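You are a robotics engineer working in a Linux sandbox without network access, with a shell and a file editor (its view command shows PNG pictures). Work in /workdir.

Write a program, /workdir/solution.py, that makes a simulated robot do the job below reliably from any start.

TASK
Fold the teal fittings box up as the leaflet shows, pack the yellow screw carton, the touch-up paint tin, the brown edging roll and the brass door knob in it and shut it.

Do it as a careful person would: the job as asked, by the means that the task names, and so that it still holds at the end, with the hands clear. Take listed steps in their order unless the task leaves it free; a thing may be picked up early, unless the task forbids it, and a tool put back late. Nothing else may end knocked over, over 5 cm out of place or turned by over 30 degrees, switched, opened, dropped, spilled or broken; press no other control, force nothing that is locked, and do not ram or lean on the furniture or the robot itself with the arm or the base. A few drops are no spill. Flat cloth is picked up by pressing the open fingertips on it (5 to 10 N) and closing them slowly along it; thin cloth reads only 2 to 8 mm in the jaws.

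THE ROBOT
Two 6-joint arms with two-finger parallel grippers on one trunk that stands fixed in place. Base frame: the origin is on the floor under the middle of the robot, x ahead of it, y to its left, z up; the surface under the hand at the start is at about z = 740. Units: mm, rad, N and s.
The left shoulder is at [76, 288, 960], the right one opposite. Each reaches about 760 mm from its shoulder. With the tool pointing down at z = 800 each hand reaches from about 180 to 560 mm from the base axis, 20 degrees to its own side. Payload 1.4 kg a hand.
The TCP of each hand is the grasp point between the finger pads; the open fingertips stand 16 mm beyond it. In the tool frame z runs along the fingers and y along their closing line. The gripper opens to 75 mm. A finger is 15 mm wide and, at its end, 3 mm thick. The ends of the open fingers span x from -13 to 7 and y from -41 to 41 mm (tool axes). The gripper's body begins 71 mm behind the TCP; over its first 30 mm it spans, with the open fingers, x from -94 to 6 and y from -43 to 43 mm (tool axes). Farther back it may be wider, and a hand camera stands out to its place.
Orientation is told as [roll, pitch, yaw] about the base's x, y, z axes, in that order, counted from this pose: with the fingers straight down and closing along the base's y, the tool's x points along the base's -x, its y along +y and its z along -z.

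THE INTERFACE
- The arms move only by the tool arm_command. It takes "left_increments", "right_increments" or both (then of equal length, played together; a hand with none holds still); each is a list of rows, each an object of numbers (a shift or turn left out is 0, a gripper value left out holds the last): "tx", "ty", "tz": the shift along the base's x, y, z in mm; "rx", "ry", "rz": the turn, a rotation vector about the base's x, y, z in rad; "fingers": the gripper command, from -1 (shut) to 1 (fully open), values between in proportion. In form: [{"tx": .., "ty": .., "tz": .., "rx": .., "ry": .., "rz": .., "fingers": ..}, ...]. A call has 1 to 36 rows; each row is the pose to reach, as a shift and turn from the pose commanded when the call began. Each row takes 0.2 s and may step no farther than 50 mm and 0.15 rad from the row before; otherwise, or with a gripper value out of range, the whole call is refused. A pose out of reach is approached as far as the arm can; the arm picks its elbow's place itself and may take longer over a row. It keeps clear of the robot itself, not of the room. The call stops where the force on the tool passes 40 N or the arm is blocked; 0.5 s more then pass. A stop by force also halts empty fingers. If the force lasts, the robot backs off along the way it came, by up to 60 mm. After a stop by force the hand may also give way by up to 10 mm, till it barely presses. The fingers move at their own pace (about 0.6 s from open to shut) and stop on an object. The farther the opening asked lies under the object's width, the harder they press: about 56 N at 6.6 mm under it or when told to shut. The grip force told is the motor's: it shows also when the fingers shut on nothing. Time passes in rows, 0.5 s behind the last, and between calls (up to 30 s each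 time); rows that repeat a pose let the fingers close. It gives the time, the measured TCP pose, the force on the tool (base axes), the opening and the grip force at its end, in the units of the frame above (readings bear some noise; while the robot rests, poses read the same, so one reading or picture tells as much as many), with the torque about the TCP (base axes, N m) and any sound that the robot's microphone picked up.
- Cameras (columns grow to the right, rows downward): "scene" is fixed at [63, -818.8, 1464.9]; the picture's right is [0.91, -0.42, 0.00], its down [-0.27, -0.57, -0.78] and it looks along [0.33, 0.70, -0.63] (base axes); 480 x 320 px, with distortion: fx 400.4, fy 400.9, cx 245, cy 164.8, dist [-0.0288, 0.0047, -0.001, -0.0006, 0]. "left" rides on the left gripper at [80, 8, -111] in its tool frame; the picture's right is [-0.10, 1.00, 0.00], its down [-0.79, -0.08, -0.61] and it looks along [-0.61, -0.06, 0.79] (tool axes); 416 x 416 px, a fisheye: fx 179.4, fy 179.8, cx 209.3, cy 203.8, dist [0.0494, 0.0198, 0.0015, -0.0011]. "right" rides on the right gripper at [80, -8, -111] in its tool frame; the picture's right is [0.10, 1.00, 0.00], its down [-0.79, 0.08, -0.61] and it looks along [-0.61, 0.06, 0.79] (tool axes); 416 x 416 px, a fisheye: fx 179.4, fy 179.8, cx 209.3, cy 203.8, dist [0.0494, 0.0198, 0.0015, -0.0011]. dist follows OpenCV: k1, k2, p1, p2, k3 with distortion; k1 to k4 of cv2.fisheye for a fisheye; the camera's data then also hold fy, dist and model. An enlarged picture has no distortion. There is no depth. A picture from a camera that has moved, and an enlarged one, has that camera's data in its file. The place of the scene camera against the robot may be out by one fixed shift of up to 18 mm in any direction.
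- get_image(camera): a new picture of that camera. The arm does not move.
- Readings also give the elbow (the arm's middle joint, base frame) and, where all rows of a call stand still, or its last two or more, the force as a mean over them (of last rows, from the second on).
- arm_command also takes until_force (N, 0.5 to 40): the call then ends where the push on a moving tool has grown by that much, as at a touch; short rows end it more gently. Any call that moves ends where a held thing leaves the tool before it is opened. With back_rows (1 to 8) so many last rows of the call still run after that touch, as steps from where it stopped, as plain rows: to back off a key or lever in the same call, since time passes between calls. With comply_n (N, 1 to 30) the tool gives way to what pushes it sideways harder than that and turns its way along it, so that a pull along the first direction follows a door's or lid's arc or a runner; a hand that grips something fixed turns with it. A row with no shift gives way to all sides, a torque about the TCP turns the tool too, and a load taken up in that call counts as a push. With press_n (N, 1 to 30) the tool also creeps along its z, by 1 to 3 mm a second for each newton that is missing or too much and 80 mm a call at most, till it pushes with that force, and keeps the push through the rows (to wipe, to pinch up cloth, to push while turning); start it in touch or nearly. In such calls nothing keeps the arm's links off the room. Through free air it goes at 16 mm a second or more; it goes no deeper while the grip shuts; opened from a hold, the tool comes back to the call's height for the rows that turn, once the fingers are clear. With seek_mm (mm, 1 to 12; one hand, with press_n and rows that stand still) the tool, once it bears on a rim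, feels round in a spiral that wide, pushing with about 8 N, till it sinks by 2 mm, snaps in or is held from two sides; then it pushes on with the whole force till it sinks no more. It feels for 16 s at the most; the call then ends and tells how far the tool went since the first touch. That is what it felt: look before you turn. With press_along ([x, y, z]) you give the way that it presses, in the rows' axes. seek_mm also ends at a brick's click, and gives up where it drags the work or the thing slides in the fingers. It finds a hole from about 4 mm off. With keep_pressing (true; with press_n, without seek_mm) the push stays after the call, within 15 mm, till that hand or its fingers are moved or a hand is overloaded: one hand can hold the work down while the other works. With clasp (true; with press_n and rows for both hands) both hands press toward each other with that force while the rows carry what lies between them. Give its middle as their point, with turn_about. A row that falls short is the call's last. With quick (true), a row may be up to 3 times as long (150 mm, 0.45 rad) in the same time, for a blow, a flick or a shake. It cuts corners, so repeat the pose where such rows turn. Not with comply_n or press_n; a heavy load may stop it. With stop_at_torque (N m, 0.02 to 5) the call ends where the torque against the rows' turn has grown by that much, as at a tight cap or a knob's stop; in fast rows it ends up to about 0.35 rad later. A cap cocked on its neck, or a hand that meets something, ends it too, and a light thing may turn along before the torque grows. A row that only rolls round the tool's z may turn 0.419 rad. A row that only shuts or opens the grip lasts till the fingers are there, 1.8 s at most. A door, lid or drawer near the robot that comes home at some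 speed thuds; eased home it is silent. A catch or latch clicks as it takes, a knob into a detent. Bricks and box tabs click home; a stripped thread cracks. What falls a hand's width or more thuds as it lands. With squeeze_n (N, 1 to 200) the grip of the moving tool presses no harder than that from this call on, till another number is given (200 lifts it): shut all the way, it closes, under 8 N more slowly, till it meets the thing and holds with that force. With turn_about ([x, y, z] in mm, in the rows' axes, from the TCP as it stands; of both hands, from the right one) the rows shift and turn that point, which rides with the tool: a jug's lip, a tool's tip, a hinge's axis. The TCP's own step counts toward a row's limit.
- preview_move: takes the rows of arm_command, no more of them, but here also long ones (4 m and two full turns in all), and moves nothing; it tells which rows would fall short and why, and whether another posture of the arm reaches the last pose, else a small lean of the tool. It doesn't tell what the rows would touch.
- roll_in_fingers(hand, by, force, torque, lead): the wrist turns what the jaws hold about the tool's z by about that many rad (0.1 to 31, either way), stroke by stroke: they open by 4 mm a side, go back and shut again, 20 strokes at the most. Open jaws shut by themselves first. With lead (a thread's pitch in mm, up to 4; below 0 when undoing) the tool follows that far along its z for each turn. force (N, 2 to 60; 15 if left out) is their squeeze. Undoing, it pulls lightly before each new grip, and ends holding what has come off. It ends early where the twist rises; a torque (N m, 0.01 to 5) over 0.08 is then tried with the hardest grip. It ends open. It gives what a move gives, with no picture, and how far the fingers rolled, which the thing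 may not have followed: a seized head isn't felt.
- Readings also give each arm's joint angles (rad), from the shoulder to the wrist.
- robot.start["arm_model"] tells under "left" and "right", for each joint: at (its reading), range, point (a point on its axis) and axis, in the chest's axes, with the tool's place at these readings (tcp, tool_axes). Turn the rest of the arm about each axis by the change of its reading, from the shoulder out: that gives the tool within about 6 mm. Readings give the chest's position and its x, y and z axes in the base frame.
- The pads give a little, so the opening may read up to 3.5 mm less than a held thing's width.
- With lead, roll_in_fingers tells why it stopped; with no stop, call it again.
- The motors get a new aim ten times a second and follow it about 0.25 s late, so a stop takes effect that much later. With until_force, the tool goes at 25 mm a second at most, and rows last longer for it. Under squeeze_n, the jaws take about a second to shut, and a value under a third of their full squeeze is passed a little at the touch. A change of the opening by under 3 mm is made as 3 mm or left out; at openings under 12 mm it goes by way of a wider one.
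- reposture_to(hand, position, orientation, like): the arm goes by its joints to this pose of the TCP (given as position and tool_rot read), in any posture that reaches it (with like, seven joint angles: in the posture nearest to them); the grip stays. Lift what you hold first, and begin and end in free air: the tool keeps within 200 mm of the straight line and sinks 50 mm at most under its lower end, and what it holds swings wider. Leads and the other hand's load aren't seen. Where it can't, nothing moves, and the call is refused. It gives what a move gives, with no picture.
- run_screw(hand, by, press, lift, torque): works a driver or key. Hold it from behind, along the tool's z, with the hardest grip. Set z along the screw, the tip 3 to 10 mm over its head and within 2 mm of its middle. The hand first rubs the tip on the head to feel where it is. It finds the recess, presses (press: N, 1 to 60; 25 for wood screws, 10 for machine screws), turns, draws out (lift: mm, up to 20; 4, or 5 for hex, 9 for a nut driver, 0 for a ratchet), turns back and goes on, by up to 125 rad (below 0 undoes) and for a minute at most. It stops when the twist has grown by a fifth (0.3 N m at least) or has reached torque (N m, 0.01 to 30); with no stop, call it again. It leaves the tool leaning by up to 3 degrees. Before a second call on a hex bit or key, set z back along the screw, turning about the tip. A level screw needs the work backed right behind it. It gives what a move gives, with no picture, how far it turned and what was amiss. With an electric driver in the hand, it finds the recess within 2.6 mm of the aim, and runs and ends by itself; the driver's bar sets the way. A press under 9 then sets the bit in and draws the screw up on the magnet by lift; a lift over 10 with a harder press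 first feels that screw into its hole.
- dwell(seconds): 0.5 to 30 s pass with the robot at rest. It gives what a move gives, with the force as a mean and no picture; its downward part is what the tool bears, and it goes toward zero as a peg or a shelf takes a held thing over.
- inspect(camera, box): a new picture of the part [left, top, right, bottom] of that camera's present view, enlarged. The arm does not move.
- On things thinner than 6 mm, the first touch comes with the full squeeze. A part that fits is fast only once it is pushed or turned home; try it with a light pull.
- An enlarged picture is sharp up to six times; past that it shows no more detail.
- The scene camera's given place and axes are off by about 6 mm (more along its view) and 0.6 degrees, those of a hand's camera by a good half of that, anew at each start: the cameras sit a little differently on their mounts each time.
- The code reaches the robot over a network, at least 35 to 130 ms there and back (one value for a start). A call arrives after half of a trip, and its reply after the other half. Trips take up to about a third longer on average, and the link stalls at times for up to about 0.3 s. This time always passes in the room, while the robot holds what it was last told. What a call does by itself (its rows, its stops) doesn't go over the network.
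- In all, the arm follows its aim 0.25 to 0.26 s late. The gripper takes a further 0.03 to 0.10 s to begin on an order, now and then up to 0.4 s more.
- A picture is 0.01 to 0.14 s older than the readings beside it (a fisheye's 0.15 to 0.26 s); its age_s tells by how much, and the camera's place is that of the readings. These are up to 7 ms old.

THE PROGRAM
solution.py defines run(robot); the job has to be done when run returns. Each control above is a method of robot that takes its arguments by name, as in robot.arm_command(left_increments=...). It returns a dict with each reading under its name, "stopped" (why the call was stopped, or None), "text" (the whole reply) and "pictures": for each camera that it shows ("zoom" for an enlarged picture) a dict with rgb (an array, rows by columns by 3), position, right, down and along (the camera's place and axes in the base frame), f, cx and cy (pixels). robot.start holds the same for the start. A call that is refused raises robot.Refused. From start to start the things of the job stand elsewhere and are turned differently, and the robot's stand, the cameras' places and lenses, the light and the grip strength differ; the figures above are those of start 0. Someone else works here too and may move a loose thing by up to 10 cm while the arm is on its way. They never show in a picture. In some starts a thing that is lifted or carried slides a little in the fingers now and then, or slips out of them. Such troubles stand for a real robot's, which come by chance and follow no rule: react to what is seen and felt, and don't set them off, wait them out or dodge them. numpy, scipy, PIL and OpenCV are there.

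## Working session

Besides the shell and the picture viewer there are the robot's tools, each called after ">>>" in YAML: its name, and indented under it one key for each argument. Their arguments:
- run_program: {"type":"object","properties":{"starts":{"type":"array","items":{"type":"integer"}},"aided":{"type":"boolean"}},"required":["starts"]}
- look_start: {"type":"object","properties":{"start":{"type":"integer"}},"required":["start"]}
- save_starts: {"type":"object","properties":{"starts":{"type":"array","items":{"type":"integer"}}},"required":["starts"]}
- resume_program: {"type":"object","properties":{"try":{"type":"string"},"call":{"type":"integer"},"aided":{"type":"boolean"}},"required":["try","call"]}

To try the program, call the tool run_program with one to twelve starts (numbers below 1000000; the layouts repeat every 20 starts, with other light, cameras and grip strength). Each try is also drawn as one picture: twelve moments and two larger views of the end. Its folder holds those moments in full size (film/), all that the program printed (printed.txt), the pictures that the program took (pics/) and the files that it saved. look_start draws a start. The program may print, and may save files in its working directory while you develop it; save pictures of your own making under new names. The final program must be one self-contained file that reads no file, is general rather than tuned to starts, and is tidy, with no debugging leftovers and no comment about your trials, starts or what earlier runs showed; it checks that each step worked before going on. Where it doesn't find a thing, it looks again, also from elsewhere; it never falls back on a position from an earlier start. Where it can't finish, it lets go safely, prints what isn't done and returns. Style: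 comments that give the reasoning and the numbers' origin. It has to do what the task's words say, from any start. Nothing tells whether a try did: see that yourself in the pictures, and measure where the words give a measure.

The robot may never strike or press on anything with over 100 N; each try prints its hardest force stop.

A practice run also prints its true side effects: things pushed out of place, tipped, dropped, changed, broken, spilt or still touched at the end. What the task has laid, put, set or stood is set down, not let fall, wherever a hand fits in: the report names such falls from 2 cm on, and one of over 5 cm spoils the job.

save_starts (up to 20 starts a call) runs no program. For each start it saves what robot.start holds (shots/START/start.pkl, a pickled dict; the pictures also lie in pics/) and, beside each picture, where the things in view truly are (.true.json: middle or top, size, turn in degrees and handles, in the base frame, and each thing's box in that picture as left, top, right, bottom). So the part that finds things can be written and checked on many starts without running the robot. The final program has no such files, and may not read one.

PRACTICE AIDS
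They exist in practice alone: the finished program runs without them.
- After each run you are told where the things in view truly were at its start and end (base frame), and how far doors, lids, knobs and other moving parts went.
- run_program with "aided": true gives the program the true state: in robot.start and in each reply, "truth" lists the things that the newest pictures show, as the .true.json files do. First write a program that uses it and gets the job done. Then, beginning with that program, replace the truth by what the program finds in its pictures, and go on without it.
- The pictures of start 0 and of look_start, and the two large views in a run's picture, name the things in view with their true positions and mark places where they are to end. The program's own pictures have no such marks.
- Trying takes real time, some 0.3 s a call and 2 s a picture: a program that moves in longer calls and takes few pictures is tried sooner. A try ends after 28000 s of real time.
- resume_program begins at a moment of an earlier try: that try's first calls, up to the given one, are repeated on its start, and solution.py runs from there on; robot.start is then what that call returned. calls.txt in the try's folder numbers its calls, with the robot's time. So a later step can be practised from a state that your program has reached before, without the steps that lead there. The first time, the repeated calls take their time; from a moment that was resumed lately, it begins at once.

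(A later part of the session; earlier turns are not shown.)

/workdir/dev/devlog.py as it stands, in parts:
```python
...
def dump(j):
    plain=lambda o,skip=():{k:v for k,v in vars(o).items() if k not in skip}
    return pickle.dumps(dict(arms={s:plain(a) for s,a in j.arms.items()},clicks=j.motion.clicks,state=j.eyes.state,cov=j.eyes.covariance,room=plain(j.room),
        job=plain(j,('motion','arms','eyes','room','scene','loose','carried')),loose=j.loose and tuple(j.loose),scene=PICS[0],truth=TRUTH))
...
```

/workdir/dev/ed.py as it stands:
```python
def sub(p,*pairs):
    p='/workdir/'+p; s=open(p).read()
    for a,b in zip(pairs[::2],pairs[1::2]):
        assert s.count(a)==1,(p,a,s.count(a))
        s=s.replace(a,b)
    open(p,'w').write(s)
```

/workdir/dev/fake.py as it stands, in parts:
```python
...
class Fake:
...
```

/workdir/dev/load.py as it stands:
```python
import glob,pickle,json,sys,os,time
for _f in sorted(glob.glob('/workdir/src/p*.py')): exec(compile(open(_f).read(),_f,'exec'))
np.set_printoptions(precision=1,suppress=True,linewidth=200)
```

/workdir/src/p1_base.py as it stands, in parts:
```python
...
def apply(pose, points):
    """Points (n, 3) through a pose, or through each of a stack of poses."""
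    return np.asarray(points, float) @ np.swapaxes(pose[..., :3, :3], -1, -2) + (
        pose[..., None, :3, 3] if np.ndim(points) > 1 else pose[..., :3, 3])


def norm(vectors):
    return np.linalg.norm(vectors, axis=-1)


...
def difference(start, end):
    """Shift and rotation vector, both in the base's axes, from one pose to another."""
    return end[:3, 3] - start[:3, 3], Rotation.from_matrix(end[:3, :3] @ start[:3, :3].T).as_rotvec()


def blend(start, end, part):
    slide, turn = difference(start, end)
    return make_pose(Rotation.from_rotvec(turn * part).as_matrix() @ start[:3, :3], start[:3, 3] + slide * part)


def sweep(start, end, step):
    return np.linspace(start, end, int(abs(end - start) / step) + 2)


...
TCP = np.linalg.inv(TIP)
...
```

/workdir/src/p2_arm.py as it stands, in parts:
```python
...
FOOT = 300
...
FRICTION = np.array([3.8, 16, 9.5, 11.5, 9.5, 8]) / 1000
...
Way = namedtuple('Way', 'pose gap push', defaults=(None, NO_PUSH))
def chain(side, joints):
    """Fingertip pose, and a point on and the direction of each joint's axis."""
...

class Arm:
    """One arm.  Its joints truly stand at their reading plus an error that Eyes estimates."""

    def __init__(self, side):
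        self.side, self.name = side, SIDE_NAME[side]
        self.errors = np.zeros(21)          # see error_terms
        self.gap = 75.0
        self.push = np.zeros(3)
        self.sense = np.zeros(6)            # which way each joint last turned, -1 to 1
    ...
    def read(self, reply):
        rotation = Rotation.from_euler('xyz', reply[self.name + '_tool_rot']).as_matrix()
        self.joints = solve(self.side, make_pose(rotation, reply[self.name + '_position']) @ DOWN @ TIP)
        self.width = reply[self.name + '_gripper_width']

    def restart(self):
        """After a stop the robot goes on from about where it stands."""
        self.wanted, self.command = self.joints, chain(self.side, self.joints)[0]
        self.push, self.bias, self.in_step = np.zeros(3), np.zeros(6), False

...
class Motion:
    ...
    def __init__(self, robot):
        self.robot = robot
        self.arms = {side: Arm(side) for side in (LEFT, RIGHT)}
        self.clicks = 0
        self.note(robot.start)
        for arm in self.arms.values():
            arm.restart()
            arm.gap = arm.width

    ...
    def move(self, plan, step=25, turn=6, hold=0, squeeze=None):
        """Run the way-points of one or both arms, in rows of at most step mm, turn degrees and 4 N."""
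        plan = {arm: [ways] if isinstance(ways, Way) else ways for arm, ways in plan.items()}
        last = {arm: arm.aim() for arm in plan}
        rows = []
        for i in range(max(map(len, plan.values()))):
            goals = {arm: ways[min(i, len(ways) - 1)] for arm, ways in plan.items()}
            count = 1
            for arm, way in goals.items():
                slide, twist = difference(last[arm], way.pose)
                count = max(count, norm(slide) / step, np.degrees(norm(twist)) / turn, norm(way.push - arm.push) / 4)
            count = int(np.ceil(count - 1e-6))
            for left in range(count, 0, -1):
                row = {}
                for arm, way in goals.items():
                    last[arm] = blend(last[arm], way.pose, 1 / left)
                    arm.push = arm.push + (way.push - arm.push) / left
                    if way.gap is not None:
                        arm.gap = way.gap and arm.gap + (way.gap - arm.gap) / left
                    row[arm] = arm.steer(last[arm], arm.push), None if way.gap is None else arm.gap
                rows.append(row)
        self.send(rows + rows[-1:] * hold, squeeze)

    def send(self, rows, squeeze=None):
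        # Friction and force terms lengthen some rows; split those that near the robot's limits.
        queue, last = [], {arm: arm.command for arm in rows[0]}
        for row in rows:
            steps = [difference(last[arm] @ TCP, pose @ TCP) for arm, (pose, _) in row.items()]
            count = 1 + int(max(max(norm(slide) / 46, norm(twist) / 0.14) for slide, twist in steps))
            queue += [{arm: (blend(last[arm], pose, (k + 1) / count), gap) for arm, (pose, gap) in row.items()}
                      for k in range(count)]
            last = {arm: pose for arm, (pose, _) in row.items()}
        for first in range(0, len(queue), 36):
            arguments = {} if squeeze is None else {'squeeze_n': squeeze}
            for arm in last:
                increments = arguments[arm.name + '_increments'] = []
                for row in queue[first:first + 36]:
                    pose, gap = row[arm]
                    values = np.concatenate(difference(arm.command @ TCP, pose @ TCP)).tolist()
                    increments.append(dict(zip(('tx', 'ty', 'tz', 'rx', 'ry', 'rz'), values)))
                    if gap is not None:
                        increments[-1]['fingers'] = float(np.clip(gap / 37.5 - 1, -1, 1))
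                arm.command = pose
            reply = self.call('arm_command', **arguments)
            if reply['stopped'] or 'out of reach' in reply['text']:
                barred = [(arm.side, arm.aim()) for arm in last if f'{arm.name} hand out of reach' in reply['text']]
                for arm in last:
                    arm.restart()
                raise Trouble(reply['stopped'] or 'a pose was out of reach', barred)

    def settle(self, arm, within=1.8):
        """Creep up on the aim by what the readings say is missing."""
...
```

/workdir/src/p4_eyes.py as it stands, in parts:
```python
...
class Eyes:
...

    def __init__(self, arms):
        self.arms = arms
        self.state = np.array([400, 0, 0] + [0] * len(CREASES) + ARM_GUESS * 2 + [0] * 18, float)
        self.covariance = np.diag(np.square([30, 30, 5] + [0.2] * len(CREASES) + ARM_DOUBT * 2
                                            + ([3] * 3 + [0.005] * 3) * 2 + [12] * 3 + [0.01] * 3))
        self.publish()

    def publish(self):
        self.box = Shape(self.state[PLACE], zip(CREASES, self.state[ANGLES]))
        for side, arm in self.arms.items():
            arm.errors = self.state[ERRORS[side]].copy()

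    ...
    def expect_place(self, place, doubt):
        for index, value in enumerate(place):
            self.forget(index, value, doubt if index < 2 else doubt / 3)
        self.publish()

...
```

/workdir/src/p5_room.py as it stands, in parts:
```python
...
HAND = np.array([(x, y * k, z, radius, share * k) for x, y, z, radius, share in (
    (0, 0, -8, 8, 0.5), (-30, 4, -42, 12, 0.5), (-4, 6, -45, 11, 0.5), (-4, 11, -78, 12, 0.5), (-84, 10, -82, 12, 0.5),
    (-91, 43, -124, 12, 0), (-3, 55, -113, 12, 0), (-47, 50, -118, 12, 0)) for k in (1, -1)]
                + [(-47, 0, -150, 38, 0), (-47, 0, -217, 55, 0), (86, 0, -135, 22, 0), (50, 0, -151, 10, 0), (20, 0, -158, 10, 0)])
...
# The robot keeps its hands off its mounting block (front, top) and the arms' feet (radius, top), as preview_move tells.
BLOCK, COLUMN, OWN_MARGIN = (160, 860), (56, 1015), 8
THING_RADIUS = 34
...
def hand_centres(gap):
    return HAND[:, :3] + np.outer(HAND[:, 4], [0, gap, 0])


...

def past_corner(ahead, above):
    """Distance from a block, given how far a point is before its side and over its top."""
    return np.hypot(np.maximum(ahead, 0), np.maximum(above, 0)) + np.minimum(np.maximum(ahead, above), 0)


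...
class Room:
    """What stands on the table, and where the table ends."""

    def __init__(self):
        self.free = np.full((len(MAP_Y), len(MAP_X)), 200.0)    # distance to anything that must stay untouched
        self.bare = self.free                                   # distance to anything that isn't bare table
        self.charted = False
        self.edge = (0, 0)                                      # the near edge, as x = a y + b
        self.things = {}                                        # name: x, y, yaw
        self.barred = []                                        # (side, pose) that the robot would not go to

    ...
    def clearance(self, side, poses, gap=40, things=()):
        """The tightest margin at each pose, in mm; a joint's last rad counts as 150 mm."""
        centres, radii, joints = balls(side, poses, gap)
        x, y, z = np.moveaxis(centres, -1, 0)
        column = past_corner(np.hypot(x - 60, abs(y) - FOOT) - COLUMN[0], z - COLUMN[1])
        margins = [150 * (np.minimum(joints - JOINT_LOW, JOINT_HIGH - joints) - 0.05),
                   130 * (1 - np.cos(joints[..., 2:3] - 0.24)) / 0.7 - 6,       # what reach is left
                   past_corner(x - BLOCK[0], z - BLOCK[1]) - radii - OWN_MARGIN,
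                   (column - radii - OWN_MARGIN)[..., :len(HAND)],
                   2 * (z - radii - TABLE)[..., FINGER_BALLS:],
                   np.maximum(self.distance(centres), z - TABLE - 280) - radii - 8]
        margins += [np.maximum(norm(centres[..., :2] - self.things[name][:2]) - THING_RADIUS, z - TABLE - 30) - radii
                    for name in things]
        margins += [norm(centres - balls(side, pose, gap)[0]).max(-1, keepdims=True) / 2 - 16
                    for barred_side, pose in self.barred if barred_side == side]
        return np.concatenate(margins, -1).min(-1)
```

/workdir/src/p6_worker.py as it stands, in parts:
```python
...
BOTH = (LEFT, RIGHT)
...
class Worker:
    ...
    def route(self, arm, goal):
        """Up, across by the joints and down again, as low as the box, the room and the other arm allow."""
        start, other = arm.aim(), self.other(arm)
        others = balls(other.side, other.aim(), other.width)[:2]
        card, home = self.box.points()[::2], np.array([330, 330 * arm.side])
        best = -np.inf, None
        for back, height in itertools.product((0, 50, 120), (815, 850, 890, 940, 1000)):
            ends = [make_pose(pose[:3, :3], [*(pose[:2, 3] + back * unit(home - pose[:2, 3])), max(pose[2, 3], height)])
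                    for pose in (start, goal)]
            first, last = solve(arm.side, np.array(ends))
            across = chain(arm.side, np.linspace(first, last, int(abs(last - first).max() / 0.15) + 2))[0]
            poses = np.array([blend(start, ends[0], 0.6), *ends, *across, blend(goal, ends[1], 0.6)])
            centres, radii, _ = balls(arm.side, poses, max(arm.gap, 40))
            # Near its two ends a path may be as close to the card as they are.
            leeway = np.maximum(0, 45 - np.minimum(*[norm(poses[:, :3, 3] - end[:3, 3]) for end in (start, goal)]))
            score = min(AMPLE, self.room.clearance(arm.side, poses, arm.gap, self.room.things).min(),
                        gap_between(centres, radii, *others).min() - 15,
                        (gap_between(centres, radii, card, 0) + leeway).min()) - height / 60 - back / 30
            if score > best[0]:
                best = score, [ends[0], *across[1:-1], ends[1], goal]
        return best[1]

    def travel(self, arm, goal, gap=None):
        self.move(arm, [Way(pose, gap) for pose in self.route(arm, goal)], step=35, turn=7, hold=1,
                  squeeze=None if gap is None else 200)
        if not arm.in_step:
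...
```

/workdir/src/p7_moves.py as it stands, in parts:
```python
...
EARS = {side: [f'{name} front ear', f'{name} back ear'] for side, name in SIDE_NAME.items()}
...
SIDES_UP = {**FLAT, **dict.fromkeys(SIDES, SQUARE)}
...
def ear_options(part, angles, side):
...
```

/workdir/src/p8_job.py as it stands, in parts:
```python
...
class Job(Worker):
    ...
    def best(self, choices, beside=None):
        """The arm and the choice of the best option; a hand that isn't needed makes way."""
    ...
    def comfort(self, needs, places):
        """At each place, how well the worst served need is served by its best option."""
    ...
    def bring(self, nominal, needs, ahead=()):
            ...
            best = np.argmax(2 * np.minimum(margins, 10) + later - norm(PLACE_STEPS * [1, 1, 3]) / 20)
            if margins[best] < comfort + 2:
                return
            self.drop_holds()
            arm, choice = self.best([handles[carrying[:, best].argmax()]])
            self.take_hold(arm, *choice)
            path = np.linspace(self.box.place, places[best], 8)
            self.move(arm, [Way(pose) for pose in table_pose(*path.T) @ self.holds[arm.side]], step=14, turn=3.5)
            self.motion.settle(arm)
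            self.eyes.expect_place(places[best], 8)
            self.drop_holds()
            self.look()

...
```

View /workdir/runs/043_start0/film.png

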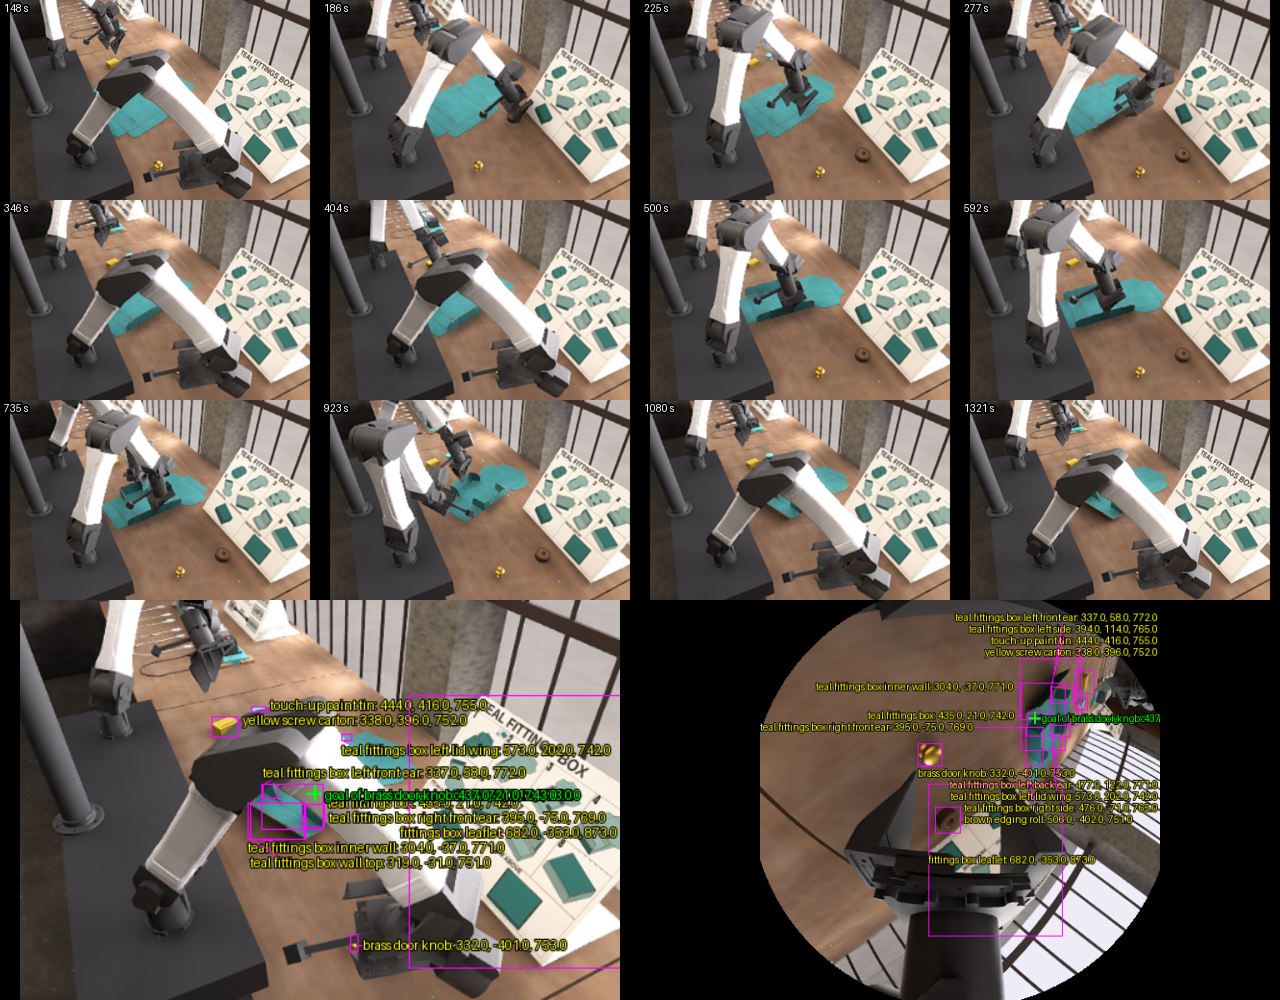

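```bash
cd /workdir && grep -n "def raise_front" -A32 dev/model.py | cut -c1-260; grep -n "raise_front" runs/029*/solution.py | tail -3 | cut -c1-200; awk '$1>=470 && $1<=560' runs/043_start0/full.txt | grep -v "travel<\|find_box" | cut -c1-150
```

```text
120:def raise_front(g,to,v=-20):
121-    at=grip_side(g,'left',1,10); g.b=truebox(g.last); carry(g,'left',at,to); b=g.b; h='right'
122-    up=to.pitched(9,76.5); g.move({'left':at(85,b=up)},step=8,rstep=0.04); sh(g,'left','pitched'); look(g)
123-    print([(t['name'][18:],b.inv(A(t['centre']))) for t in g.last['truth'] if t['name'].endswith('inner wall')])
124-    fs=[lambda t,w=None,back=0,flip=flip:face(b,'iw',dict(fw=t,wt=t,iw=t),-158,v,0,flip,w,back) for flip in(1,-1)]
125-    f=fs[0]; edge=b.pitched(9,76.5).p(-178.7,v,1.5); R=f(17).R; z=R[:,2]
126-    g.move({h:travel(g,h,Way(edge-25*z,R,44),815)},step=30,rstep=0.12); g.settle(h,1.5)
127-    g.move({h:[Way(edge+20*z,R),Way(edge+20*z,R,0)]},step=10,hold=3); sh(g,h,'gripped')
128-    g.move({h:f(17),'left':at(85,b=to)},step=6,rstep=0.04); sh(g,h,'level')
129-    g.move({h:[f(t) for t in np.linspace(17,37,8)]}); g.call('dwell',seconds=5); sh(g,h,'held')
130-    g.move({h:[f(t) for t in np.linspace(37,16,8)]+[f(16,24),f(16),f(16,None,45)]},step=15); sh(g,h,'free')
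131-    g.move({'left':[at(85,24,b=to),at(85,b=to),at(85,None,55,b=to)]},step=15); look(g); print(boxpose(g.last))
132-def lid_panel(g,h,key,u,v,e,L,lt,ft,top=146):
133-    fr=lambda b:(b.p(u,v,0),b.d(*e))
134-    for k in range(7):
135-        a=ang(g,key)
136-        if a>=82: break
137-        if a<14: pinch_lift(g,h,*fr(g.b),L,(17,) if a<3 else (12,24),tilt=lt,sq=13)
138-        elif a<35:
139-            lt+=15; r,t=take_panel(g,h,*fr(g.b),L,a,lt); turn_panel(g,h,*fr(g.b),r,t,95,lt); turn_panel(g,h,*fr(g.b),r,95,55,lt); let_go(g,h)
140-        else:
141-            r,t=take_panel(g,h,*fr(g.b),L,a,ft)
142-            turn_panel(g,h,*fr(g.b),r,t,top,ft); g.call('dwell',seconds=10); sh(g,h,'held')
143-            turn_panel(g,h,*fr(g.b),r,top,88,ft); let_go(g,h)
144-def away(g,h):
145-    m=1 if h=='left' else -1
146-    g.move({h:travel(g,h,Way([270,500*m,850],Rz(0.6*m)@R0))},step=35,rstep=0.12)
147-def raise_back(g,h,key,lidto=-20):
148-    m=1 if key=='llw' else -1; a=ang(g,key); b=g.b; best=[]
149-    for flip in(1,-1):
150-        for d in((0,10) if flip*m<0 else(0,10,20,30,40)):
151-            at=lambda t,w=None,back=0,flip=flip,d=d:face(b,key,{'bw':min(t,90),'lid':max(t-90,0),key:a},205,112*m,(-90-d)*m,flip,w,back)
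152-            best.append((min(0.2,ease(g,h,[at(0,back=50)]+[at(t) for t in np.linspace(0,90+lidto,8)]))-0.001*abs(d-35),flip,d,at))
481:def raise_front(g,to,v=-20):
470 see hover<take_hold<hold_side OK 133,3 at 457,39,24 by 0,-0,-0 err 8,4,0
471 take_hold<hold_side<curl_front l 0,102,26 lag 5,4,-4 F -2,2,2 w40.0 
472 grip_card<take_hold<hold_side l 0,102,26 lag 6,2,-3 F -1,2,3 w2.1 
474 release_all<recover l -3,112,56 lag 5,4,-3 F 4,-3,-2 w22.1 
475 release_all<recover r -191,-32,107 lag -0,-2,-2 F -0,2,-4 w64.0 
487 -- locking the front wall
489 see hover<take_hold<bring OK 132,6 at 458,42,25 by -0,-0,-0 err 8,4,1
490 take_hold<bring<curl_front l 0,102,26 lag 5,5,-5 F -3,2,2 w40.0 
491 grip_card<take_hold<bring l 0,102,26 lag 6,3,-3 F -2,1,1 w2.1 
492 bring<curl_front<form_front l -13,96,26 lag 6,2,-3 F 2,-2,-2 w2.1 
493 settle<bring<curl_front l -13,96,26 lag -0,3,-1 F 3,-3,-1 w2.1 
494 settle<bring<curl_front l -13,96,27 lag -1,2,-1 F -3,4,1 w2.1 
495 settle<bring<curl_front l -14,95,27 lag 1,-1,1 F -2,2,1 w2.1 
496 let_go<drop_holds<bring l -16,115,83 lag -0,1,2 F 2,-1,-2 w74.7 
499 see look<bring<curl_front OK 486,0 at 440,28,23 by -5,-2,-0 err 8,4,1
501 see hover<take_hold<hold_side OK 128,0 at 441,27,22 by 1,-1,-0 err 9,3,0
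502 take_hold<hold_side<curl_front l 0,102,26 lag -2,-1,1 F -2,2,1 w39.8 
503 grip_card<take_hold<hold_side l 0,102,26 lag 0,-3,2 F -2,2,2 w2.1 
505 see hover<curl_front<form_front OK 151,0 at 441,25,22 by 0,-2,-0 err 8,4,1
506 curl_front<form_front<stepped l 5,102,39 lag 2,-1,2 F -4,4,0 w2.1 fw0.5 wt0.1 iw2.5
507 curl_front<form_front<stepped r -162,-20,31 lag -1,-0,-2 F -4,-0,4 w44.4 fw0.5 wt0.1 iw2.5
508 grip_card<curl_front<form_front r -162,-20,31 lag 13,3,10 F -3,-0,3 w2.1 fw-5.5 wt14.7 iw32.0
509 curl_front<form_front<stepped l 0,102,26 lag 1,2,5 F 4,-1,2 w2.1 fw11.0 wt13.6 iw28.4
509 curl_front<form_front<stepped r -145,-20,40 lag -3,0,-2 F -3,-0,-2 w1.9 fw11.0 wt13.6 iw28.4
510 grip_card<crease<curl_front r -145,-20,40 lag -3,0,-1 F -2,1,-3 w1.9 fw11.0 wt13.6 iw28.6
511 crease<curl_front<form_front r -107,-20,62 lag -3,-0,-2 F -9,-1,0 w1.9 fw24.3 wt17.3 iw71.3
513 crease<curl_front<form_front r -146,-20,38 lag -4,-2,-4 F 0,-1,4 w1.9 fw7.0 wt5.8 iw38.2
514 let_go<crease<curl_front r -186,-20,83 lag 1,1,1 F 4,2,-3 w74.8 fw7.2 wt5.8 iw38.2
515 let_go<drop_holds<curl_front l -16,114,83 lag 1,0,2 F 1,-0,-4 w74.8 fw7.3 wt5.8 iw38.2
518 see look<curl_front<form_front OK 526,36 at 443,28,23 by 2,2,1 err 7,4,1 fw 12/7.3 wt 12/5.8 iw 24/38.2*
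518 -- locking the front wall
521 see hover<press<lock_front OK 166,0 at 443,27,23 by -0,-1,1 err 7,3,1
522 press<lock_front<form_front l 35,25,11 lag -2,-0,4 F -1,1,2 w0.0 
523 settle<press<lock_front l 34,24,11 lag -0,-1,0 F -6,5,3 w0.0 
524 press<lock_front<form_front l 35,25,3 lag -1,1,-2 F -2,2,18 w0.0 
526 see hover<lock_front<form_front OK 157,4 at 444,28,23 by 1,2,-0 err 8,4,1
527 lock_front<form_front<stepped r -177,-60,37 lag -3,-0,-4 F -3,-1,2 w0.0 
528 lock_front<form_front<stepped r -71,-67,62 lag -2,-2,-8 F 5,1,-1 w55.0 fw8.3 wt4.5 iw40.1
529 lock_front<form_front<stepped r -73,-67,18 lag 6,-0,-5 F 4,-1,-2 w10.0 fw8.4 wt4.5 iw40.1
530 lock_front<form_front<stepped r -73,-66,19 lag 1,-2,-6 F 7,-2,-0 w2.5 fw8.4 wt4.5 iw40.1
531 release_all<recover l 35,40,33 lag -4,-4,1 F 4,-3,-2 w19.9 fw8.4 wt4.5 iw40.1
532 release_all<recover r -73,-79,45 lag -2,0,-2 F -2,1,-2 w22.3 fw8.4 wt4.5 iw40.0
543 -- locking the front wall
545 see hover<press<lock_front OK 161,0 at 444,26,23 by -0,-3,0 err 8,2,1
546 press<lock_front<form_front l 35,25,11 lag -0,1,-2 F -2,3,2 w0.0 
547 settle<press<lock_front l 35,25,10 lag 0,1,-3 F 5,-2,-2 w0.0 
548 settle<press<lock_front l 35,25,10 lag 0,1,-0 F 2,-2,-2 w0.0 
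549 press<lock_front<form_front l 35,25,3 lag 0,3,-1 F 1,2,19 w0.0 
551 see hover<lock_front<form_front OK 157,5 at 445,28,23 by 1,3,-0 err 9,4,1
552 lock_front<form_front<stepped r -174,-60,40 lag -2,-2,-1 F -1,-1,2 w0.0 
553 lock_front<form_front<stepped r -71,-67,61 lag -3,-3,-8 F 0,-0,0 w55.0 fw8.8 wt4.5 iw40.3
554 lock_front<form_front<stepped r -73,-67,18 lag 4,-0,-6 F 3,-0,-1 w9.0 fw8.9 wt4.5 iw40.3
555 lock_front<form_front<stepped r -73,-66,19 lag -1,-2,-7 F 2,-1,-0 w2.5 fw8.9 wt4.5 iw40.3
556 release_all<recover l 36,40,33 lag -4,-3,1 F 5,-5,-2 w19.9 fw8.9 wt4.5 iw40.3
557 release_all<recover r -75,-78,45 lag -1,0,-2 F 0,1,-2 w22.3 fw8.9 wt4.5 iw40.3
```

```bash
cd /workdir && cat > dev/tb.py <<'EOF'
import sys,re,collections,pickle,glob,numpy as np
C=collections.defaultdict(lambda:[0,0])
for run in sys.argv[1:]:
    d=glob.glob(f'runs/{run}*')[0]; T={int(l.split()[0]):(float(l.split()[1]),l.split()[3]) for l in open(d+'/calls.txt')}
    who={}
    for l in open(d+'/full.txt'):
        w=l.split()
        if ' lag ' in l: who[int(w[0])]='<'.join(w[1].split('<')[:2])
    for n in range(min(who),max(T)+1):
        k=who.get(n,T[n][1]); C[k][0]+=1; C[k][1]+=T[n][0]-T.get(n-1,(0,))[0]
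for k,v in sorted(C.items(),key=lambda kv:-kv[1][1])[:22]: print(k,v[0],round(v[1]),end='; ')
EOF
python3 dev/tb.py 042; echo; python3 dev/tb.py 043; echo; cat > dev/jl.py <<'EOF'
exec(open('dev/load.py').read())
J=[j for r in sys.argv[1:] for j in pickle.load(open(glob.glob(f'runs/{r}*/jl.pkl')[0],'rb'))]
for side in(1,-1):
  for kind in('travel','settle'):
    S=[j for j in J if j[1].startswith(kind) and j[2]==side]
    if not S: continue
    q0,q1,want,cmd,sense=[np.array([j[i] for j in S]) for i in(3,4,5,6,7)]
    d=(cmd-q1)*1000; mv=(q1-q0)*1000
    print(side,kind,len(S))
    for k in range(6):
        s=sense[:,k] if kind=='travel' else np.sign(mv[:,k])*(abs(mv[:,k])>0.7)
        f=lambda x:f'{np.median(x):6.1f}+-{1.5*np.median(abs(x-np.median(x))):4.1f}({len(x)})' if len(x) else '-'
        print('  j',k,'up',f(d[s>0.9,k]),'down',f(d[s<-0.9,k]),'still',np.sort(d[s==0,k]).round(0)[[0,-1]] if (s==0).any() else '')
EOF
python3 dev/jl.py 043
```

```text
prise<raise_panel 25 48; travel<hover 10 37; travel<rest 7 36; crease<fold 8 24; dwell 2 21; settle<hover 24 20; pick<park 9 17; put<park 6 13; travel<pick 3 13; park<stepped 3 12; travel<find_box 2 11; fold<raise_panel 8 10; settle<prise 10 9; grip_card<crease 4 8; settle<pick 9 8; let_go<crease 4 8; settle<fold 8 7; get_image 38 5; settle<park 6 5; hover<prise 5 4; hover<fold 4 4; bring<raise_panel 1 2; 
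travel<rest 42 233; travel<hover 36 185; travel<find_box 16 89; dwell 6 59; lock_front<form_front 20 56; release_all<recover 18 34; crease<fold_ear 8 33; grip_card<take_hold 15 27; let_go<drop_holds 11 22; press<lock_front 10 15; grip_card<crease 7 13; let_go<crease 6 13; get_image 94 12; take_hold<bring 8 12; bring<fold_ear 5 11; settle<bring 13 11; take_hold<hold_side 7 11; crease<curl_front 3 10; curl_front<form_front 6 9; fold_ear<stepped 6 9; settle<press 10 8; crease<fold 2 7; 
1 travel 51
  j 0 up    3.4+- 3.3(28) down   -8.6+- 4.3(23) still 
  j 1 up   11.1+- 6.5(38) down  -25.5+- 5.6(12) still 
  j 2 up    9.4+- 6.8(37) down  -10.4+-21.9(14) still 
  j 3 up   20.8+- 5.9(19) down   -9.9+-10.4(32) still 
  j 4 up    2.3+-11.1(25) down  -23.2+- 8.0(25) still 
  j 5 up    4.4+- 4.5(23) down  -12.3+-15.2(28) still 
1 settle 20
  j 0 up   -2.7+- 5.7(9) down  -10.1+- 5.9(7) still [-16.   6.]
  j 1 up   10.7+- 8.1(9) down  -25.5+- 6.4(10) still [-27. -27.]
  j 2 up    8.5+- 7.0(9) down   -6.1+- 9.7(9) still [-10.  16.]
  j 3 up    4.8+- 8.2(7) down  -15.0+- 3.0(11) still [-19.  11.]
  j 4 up   -8.3+- 3.7(7) down   -8.5+- 9.6(9) still [-24.  -4.]
  j 5 up    5.6+- 1.8(8) down   -8.1+- 2.7(11) still [-9. -9.]
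-1 travel 43
  j 0 up    0.8+- 4.7(21) down   -3.6+- 2.3(22) still 
  j 1 up   15.4+- 7.1(35) down   -4.1+- 0.8(6) still 
  j 2 up    5.8+- 8.7(27) down  -15.3+-10.3(16) still 
  j 3 up   17.3+- 9.8(20) down  -10.2+- 8.1(23) still 
  j 4 up   11.2+- 5.9(19) down   -7.0+- 5.9(24) still 
  j 5 up   10.7+- 5.1(21) down   -5.6+- 3.7(22) still 
-1 settle 3
  j 0 up - down  -14.9+- 0.3(3) still 
  j 1 up   14.7+- 0.0(1) down   16.5+- 0.0(1) still [14. 14.]
  j 2 up   30.8+- 2.7(2) down   21.4+- 0.0(1) still 
  j 3 up - down  -49.7+- 4.9(3) still 
  j 4 up   23.6+- 0.9(2) down    7.1+- 0.0(1) still 
  j 5 up    9.5+- 0.6(2) down   -3.9+- 0.0(1) still 
```

```bash
cd /workdir && cat > dev/jl2.py <<'EOF'
exec(open('dev/load.py').read())
J=pickle.load(open(glob.glob(f'runs/{sys.argv[1]}*/jl.pkl')[0],'rb')); side=int(sys.argv[2]); lo,hi=map(int,sys.argv[3:5])
for n,who,s,q0,q1,want,cmd,sense,push,rows in J:
    if s==side and lo<=n<=hi and who.startswith(('travel','settle','let_go')): print(n,who[:14],'resid',((cmd-q1-FRICTION*sense)*1000).round().astype(int),'sense',sense.round().astype(int),'bias',((cmd-want-FRICTION*sense)*1000).round().astype(int))
EOF
python3 dev/jl2.py 043 -1 250 450; python3 dev/jl2.py 043 1 250 365
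```

```text
253 travel<hover<t resid [-11  -3   7  -9  20   5] sense [ 1  1  1 -1 -1 -1] bias [ 3 -5 -2  0  1  0]
258 settle<bring<r resid [-11  -1  12 -29  15   4] sense [-1  1  1 -1  1 -1] bias [ -8  -2   3 -17  13  -1]
259 settle<bring<r resid [-12  -2  20 -38  14   2] sense [-1  1  1 -1  1  1] bias [-11  -2  12 -29  15   2]
260 settle<bring<r resid [-11   0  23 -41  17   1] sense [-1  1  1 -1 -1  1] bias [-11  -2  20 -38  16   2]
261 let_go<drop_ho resid [ -9  -9  14 -20  19   2] sense [ 1 -1 -1  1 -1 -1] bias [-11  -2  20 -20  16   2]
265 travel<rest<be resid [ -1  19 -22  21   7   9] sense [-1  1 -1  1  1  1] bias [-11  -2  20 -20  16   2]
288 travel<hover<t resid [-8 -3  0 -5 11  3] sense [ 1  1  1 -1 -1 -1] bias [-11  -2  20 -20  16   2]
300 travel<rest<re resid [  0  16 -17  15  16   6] sense [-1  1 -1  1  1  1] bias [-11  -2  20 -20  16   2]
307 travel<find_bo resid [-12   6  -4   2  21   6] sense [ 1  1 -1 -1 -1 -1] bias [-11  -2  20 -20  16   2]
309 travel<rest<fi resid [  0  23 -10  13  11   7] sense [-1  0  1  1  1  1] bias [-11  -2  20 -20  16   2]
333 travel<hover<t resid [-10  -5   6 -12  15   6] sense [ 1  1  1 -1 -1 -1] bias [-11  -2  20 -20  16   2]
346 travel<rest<re resid [  0  14 -13  12  11   6] sense [-1  1 -1  1  1  1] bias [-11  -2  20 -20  16   2]
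353 travel<find_bo resid [-13   9  -1   3  18   4] sense [ 1 -1 -1 -1 -1 -1] bias [-11  -2  20 -20  16   2]
355 travel<rest<fi resid [ -3  11 -13  10  11   8] sense [-1  1  1  1  1  1] bias [-11  -2  20 -20  16   2]
368 travel<hover<t resid [-14  -8   5  -9  19   5] sense [ 1  1  1 -1 -1 -1] bias [-11  -2  20 -20  16   2]
394 let_go<drop_ho resid [-11   3   2 -14  11   1] sense [-1 -1 -1  1  1  1] bias [-11  -2  20 -20  16   2]
395 travel<rest<be resid [  1  11 -10  11   8   3] sense [-1  1 -1  1  1  1] bias [-11  -2  20 -20  16   2]
409 travel<hover<f resid [ -3  14 -25  28  -6   2] sense [ 1  1  1 -1 -1  1] bias [-11  -2  20 -20  16   2]
416 let_go<crease< resid [-10  16 -21  18  14   8] sense [-1 -1 -1  1  1  1] bias [-11  -2  20 -20  16   2]
420 travel<hover<f resid [-6  1  8 -8 15 -1] sense [-1  1  1 -1 -1 -1] bias [-11  -2  20 -20  16   2]
427 let_go<crease< resid [ -3  13 -23  16   8  -1] sense [-1 -1 -1  1  1  1] bias [-11  -2  20 -20  16   2]
432 travel<rest<be resid [ -6  16 -17  14  11  14] sense [-1 -1  1  1  1 -1] bias [-11  -2  20 -20  16   2]
447 travel<hover<c resid [  0   9   6 -35  -8  -5] sense [ 1  1  1 -1 -1 -1] bias [-11  -2  20 -20  16   2]
252 travel<rest<be resid [ -2 -10  13  -7  -1   2] sense [ 1  1 -1  1 -1 -1] bias [ 0 -7  3 -8  0 -5]
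266 travel<hover<f resid [ -6   0   2 -12   6   2] sense [-1  1  1 -1  1  1] bias [ 0 -7  3 -8  0 -5]
274 let_go<crease< resid [ 0  2 -6  5  1  3] sense [-1 -1  1  1  1  1] bias [ 0 -7  3 -8  0 -5]
278 travel<hover<t resid [  0 -12   8  -5  -4   3] sense [ 1  1  1 -1 -1 -1] bias [ 0 -7  3 -8  0 -5]
283 let_go<drop_ho resid [-6 -2  2 -1  4  2] sense [-1 -1 -1  1  1  1] bias [ 0 -7  3 -8  0 -5]
287 travel<rest<be resid [ 2 -3  0  1 -7 -2] sense [ 1  1 -1  1 -1 -1] bias [ 0 -7  3 -8  0 -5]
292 travel<hover<f resid [ 2 -5 -5  6  1  1] sense [-1  1  1 -1  1 -1] bias [ 0 -7  3 -8  0  6]
298 travel<rest<re resid [ -3  -1 -22  20   1  -3] sense [ 1  1  1 -1 -1  1] bias [0 0 0 0 0 0]
303 travel<find_bo resid [0 0 2 3 3 1] sense [-1 -1 -1 -1  1  1] bias [0 0 0 0 0 0]
305 travel<rest<fi resid [ 2 -7 -9  6 -3 -5] sense [ 1  1  1  1 -1 -1] bias [0 0 0 0 0 0]
310 travel<hover<t resid [-2 -1 -1  3  0  3] sense [-1  1  1 -1  1  1] bias [0 0 0 0 0 0]
315 settle<bring<f resid [  1   0 -13  -1  -3  -4] sense [-1  1 -1  1  1  1] bias [-1 -1 -6  0  0  0]
316 settle<bring<f resid [-3 -5 -4 -4  7  3] sense [ 1  1 -1  1 -1 -1] bias [  0   0 -13   0   0  -1]
317 let_go<drop_ho resid [ 0  2  4 -6  1 -4] sense [-1 -1 -1  1  1  1] bias [  0   0 -13   0   0  -1]
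321 travel<hover<t resid [  3   7 -13   6   1  -3] sense [ 1  1  1 -1 -1 -1] bias [  0   0 -13   0   0  -1]
326 settle<bring<f resid [ 2  2 -1  3  1 -2] sense [ 1 -1  1 -1 -1 -1] bias [ 2 -4  1  0 -2 -7]
327 settle<bring<f resid [ 2  1  0  3 -3 -3] sense [ 1  1 -1  1  1  1] bias [ 2 -3  2 -1 -2 -4]
328 let_go<drop_ho resid [-1  5  1 -8 -4 -5] sense [-1 -1 -1  1  1  1] bias [ 2 -3  2 -1 -2 -4]
332 travel<rest<be resid [ 2 -4  4 -4 -3  0] sense [ 1  1 -1  1 -1 -1] bias [ 2 -3  2 -1 -2 -4]
337 travel<hover<f resid [-4 -9  2 -3  3  7] sense [-1  1  1 -1  1 -1] bias [  2 -79 -60 137  -2  -4]
338 travel<hover<f resid [ 0 -6  0 -5  2  7] sense [-1  1  1 -1  1 -1] bias [ 2 -3  2 -1 -2 -4]
344 travel<rest<re resid [  4 -17  10 -11  -8   5] sense [ 1  1  1 -1 -1  1] bias [0 0 0 0 0 0]
349 travel<find_bo resid [-1 -2  6 -6  4  1] sense [-1 -1 -1 -1  1  1] bias [0 0 0 0 0 0]
351 travel<rest<fi resid [ 1 -5 -1 -2 -4  4] sense [ 1  1  1  1 -1 -1] bias [0 0 0 0 0 0]
356 travel<hover<t resid [-3 -5 -1  2  2  1] sense [-1  1  1 -1  1  1] bias [0 0 0 0 0 0]
361 settle<bring<f resid [-1 -1  6 -5  2  0] sense [ 1 -1 -1 -1  1  1] bias [ 0  0 -2 -2  3  4]
362 settle<bring<f resid [ 1 -1  1 -2  5  3] sense [ 1 -1  1 -1 -1 -1] bias [ 0 -1  4 -5  5  2]
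363 let_go<drop_ho resid [ 1 -1  2 -5  7 -2] sense [-1 -1 -1  1  0  1] bias [ 0 -1  4 -5  5  2]
```

```bash
cd /workdir && python3 - <<'EOF'
exec(open('dev/ed.py').read())
sub('src/p2_arm.py','''                for arm in last:
                    arm.restart()
''','''                for arm in self.arms.values():
                    arm.restart()
''','''        """After a stop the robot goes on from about where it stands."""''','''        """After a stop both arms go on from about where they stand."""''',
'''class Arm:''','''def rows_between(start, end, step, turn):
    slide, twist = difference(start, end)
    return max(norm(slide) / step, np.degrees(norm(twist)) / turn)


class Arm:''',
'''            count = 1
            for arm, way in goals.items():
                slide, twist = difference(last[arm], way.pose)
                count = max(count, norm(slide) / step, np.degrees(norm(twist)) / turn, norm(way.push - arm.push) / 4)
            count = int(np.ceil(count - 1e-6))
            for left in range(count, 0, -1):
''','''            count = max(max(1, rows_between(last[arm], way.pose, step, turn), norm(way.push - arm.push) / 4)
                        for arm, way in goals.items())
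            for left in range(int(np.ceil(count - 1e-6)), 0, -1):
''','''            steps = [difference(last[arm] @ TCP, pose @ TCP) for arm, (pose, _) in row.items()]
            count = 1 + int(max(max(norm(slide) / 46, norm(twist) / 0.14) for slide, twist in steps))
''','''            count = 1 + int(max(rows_between(last[arm] @ TCP, pose @ TCP, 49, 8.4) for arm, (pose, _) in row.items()))
''')
sub('src/p5_room.py','''    def __init__(self):
        self.free =''','''    def __init__(self, arms):
        self.arms = arms
        self.free =''','''        x, y, z = np.moveaxis(centres, -1, 0)
        column = past_corner(np.hypot(x - 60, abs(y) - FOOT) - COLUMN[0], z - COLUMN[1])
''','''        z = centres[..., 2]
        # The robot's own limits go by what its joints read, not by where the hand truly is.
        joints = joints - self.arms[side].errors[:6]
''','''                   past_corner(x - BLOCK[0], z - BLOCK[1]) - radii - OWN_MARGIN,
                   (column - radii - OWN_MARGIN)[..., :len(HAND)],
''','''                   off_body(apply(chain(side, joints)[0], hand_centres(gap))) - HAND[:, 3] - OWN_MARGIN,
                   off_body(centres[..., :len(HAND), :]) - HAND[:, 3],
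''','''def past_corner(ahead, above):
    """Distance from a block, given how far a point is before its side and over its top."""
    return np.hypot(np.maximum(ahead, 0), np.maximum(above, 0)) + np.minimum(np.maximum(ahead, above), 0)
''','''def off_body(points):
    """Distance from the block and the feet."""
    x, y, z = np.moveaxis(points, -1, 0)
    beside = np.array([x - BLOCK[0], np.hypot(x - 60, abs(y) - FOOT) - COLUMN[0]])
    above = np.array([z - BLOCK[1], z - COLUMN[1]])
    return (np.hypot(np.maximum(beside, 0), np.maximum(above, 0)) + np.minimum(np.maximum(beside, above), 0)).min(0)
''','(56, 1015), 8','(56, 1015), 10')
sub('src/p6_worker.py','Room()','Room(self.arms)','''                best = score, [ends[0], *across[1:-1], ends[1], goal]
        return best[1]

    def travel(self, arm, goal, gap=None):
        self.move(arm, [Way(pose, gap) for pose in self.route(arm, goal)], step=35, turn=7, hold=1,
''','''                best = score, across
        across = best[1]
        rows = np.cumsum([0] + [rows_between(*pair, 41, 7.3) for pair in zip(across, across[1:])])
        stations = np.interp(sweep(0, rows[-1], 1), rows, np.arange(len(rows)))
        return [blend(across[int(at)], across[int(np.ceil(at))], at % 1) for at in stations] + [goal]

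    def travel(self, arm, goal, gap=None):
        arm.bias = np.zeros(6)
        self.move(arm, [Way(pose, gap) for pose in self.route(arm, goal)], step=43, turn=7.7, hold=1,
''','''            poses = np.array([blend(start, ends[0], 0.6), *ends, *across, blend(goal, ends[1], 0.6)])''',
'''            poses = np.array([blend(start, ends[0], 0.6), *across, blend(goal, ends[1], 0.6)])''')
sub('src/p8_job.py','''            self.motion.settle(arm)
            self.eyes.expect_place(places[best], 8)''','''            self.eyes.expect_place(places[best], 8)''')
EOF
cat > dev/ckload.py <<'EOF'
exec(open('dev/load.py').read()); exec(open('dev/fake.py').read())
def job_at(run,call=None):
    CK=pickle.load(open(glob.glob(f'runs/{run}*/ck.pkl')[0],'rb')); what,blob=CK[call or max(CK)]; d=pickle.loads(blob)
    j=Job(Fake(pickle.load(open('shots/0/start.pkl','rb'))))
    for s,a in j.arms.items(): vars(a).update(d['arms'][s])
    j.eyes.state,j.eyes.covariance=d['state'],d['cov']; j.eyes.publish(); vars(j.room).update({k:v for k,v in d['room'].items() if k!='arms'}); vars(j).update(d['job']); j.room.barred=[]
    return j
EOF
sed -i 's/room=plain(j.room)/room=plain(j.room,("arms",))/' dev/devlog.py
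cat > dev/v5.py <<'EOF'
exec(open('dev/ckload.py').read())
j=job_at('042',251); print({s:(a.errors[:6]*1000).round() for s,a in j.arms.items()})
for yaw in(-15,0,15):
  xs=np.arange(340,461,10); P=np.c_[xs,0*xs+10,0*xs+yaw]
  for side in BOTH:
    for e in EARS[side]: print(yaw,e,j.comfort([ear_options(e,SIDES_UP,side)],P).round().astype(int))
EOF
python3 dev/v5.py
```

```text
{1: array([ 25.,   4.,  -8.,  -2., -18.,  52.]), -1: array([ 21.,   2., -16., -42., -36.,  -5.])}
-15 left front ear [-17 -20 -11 -11 -16 -16 -12 -17 -21 -25 -29 -42 -45]
-15 left back ear [-32 -34 -40 -51 -53 -55 -57 -58 -60 -61 -74 -77 -78]
-15 right front ear [-21 -21 -19 -10  -1   9  16  18  18  18  18  18  18]
-15 right back ear [20 20 20 20 20 20 19 19 19 18 18 10 -2]
0 left front ear [-10  -7 -10   0   7   8  17  17  15  16  16  16  16]
0 left back ear [ 10   8   5   3   1  -1 -17 -18 -20 -22 -23 -25 -40]
0 right front ear [-10  -1   5   2  11  16  17  17  17  17  17  17  16]
0 right back ear [ 20  20  19  15   3  -1  -3  -5  -8 -10 -12 -26 -32]
15 left front ear [-24 -24 -21 -11  -1   8  15  16  17  18  18  18  18]
15 left back ear [20 20 20 20 20 20 20 20 20 19 19 17 16]
15 right front ear [-20 -10  -9  -8  -2  -6  -7  -9 -17 -21 -24 -27 -30]
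15 right back ear [-19 -34 -36 -38 -40 -42 -44 -45 -58 -62 -63 -64 -69]
```

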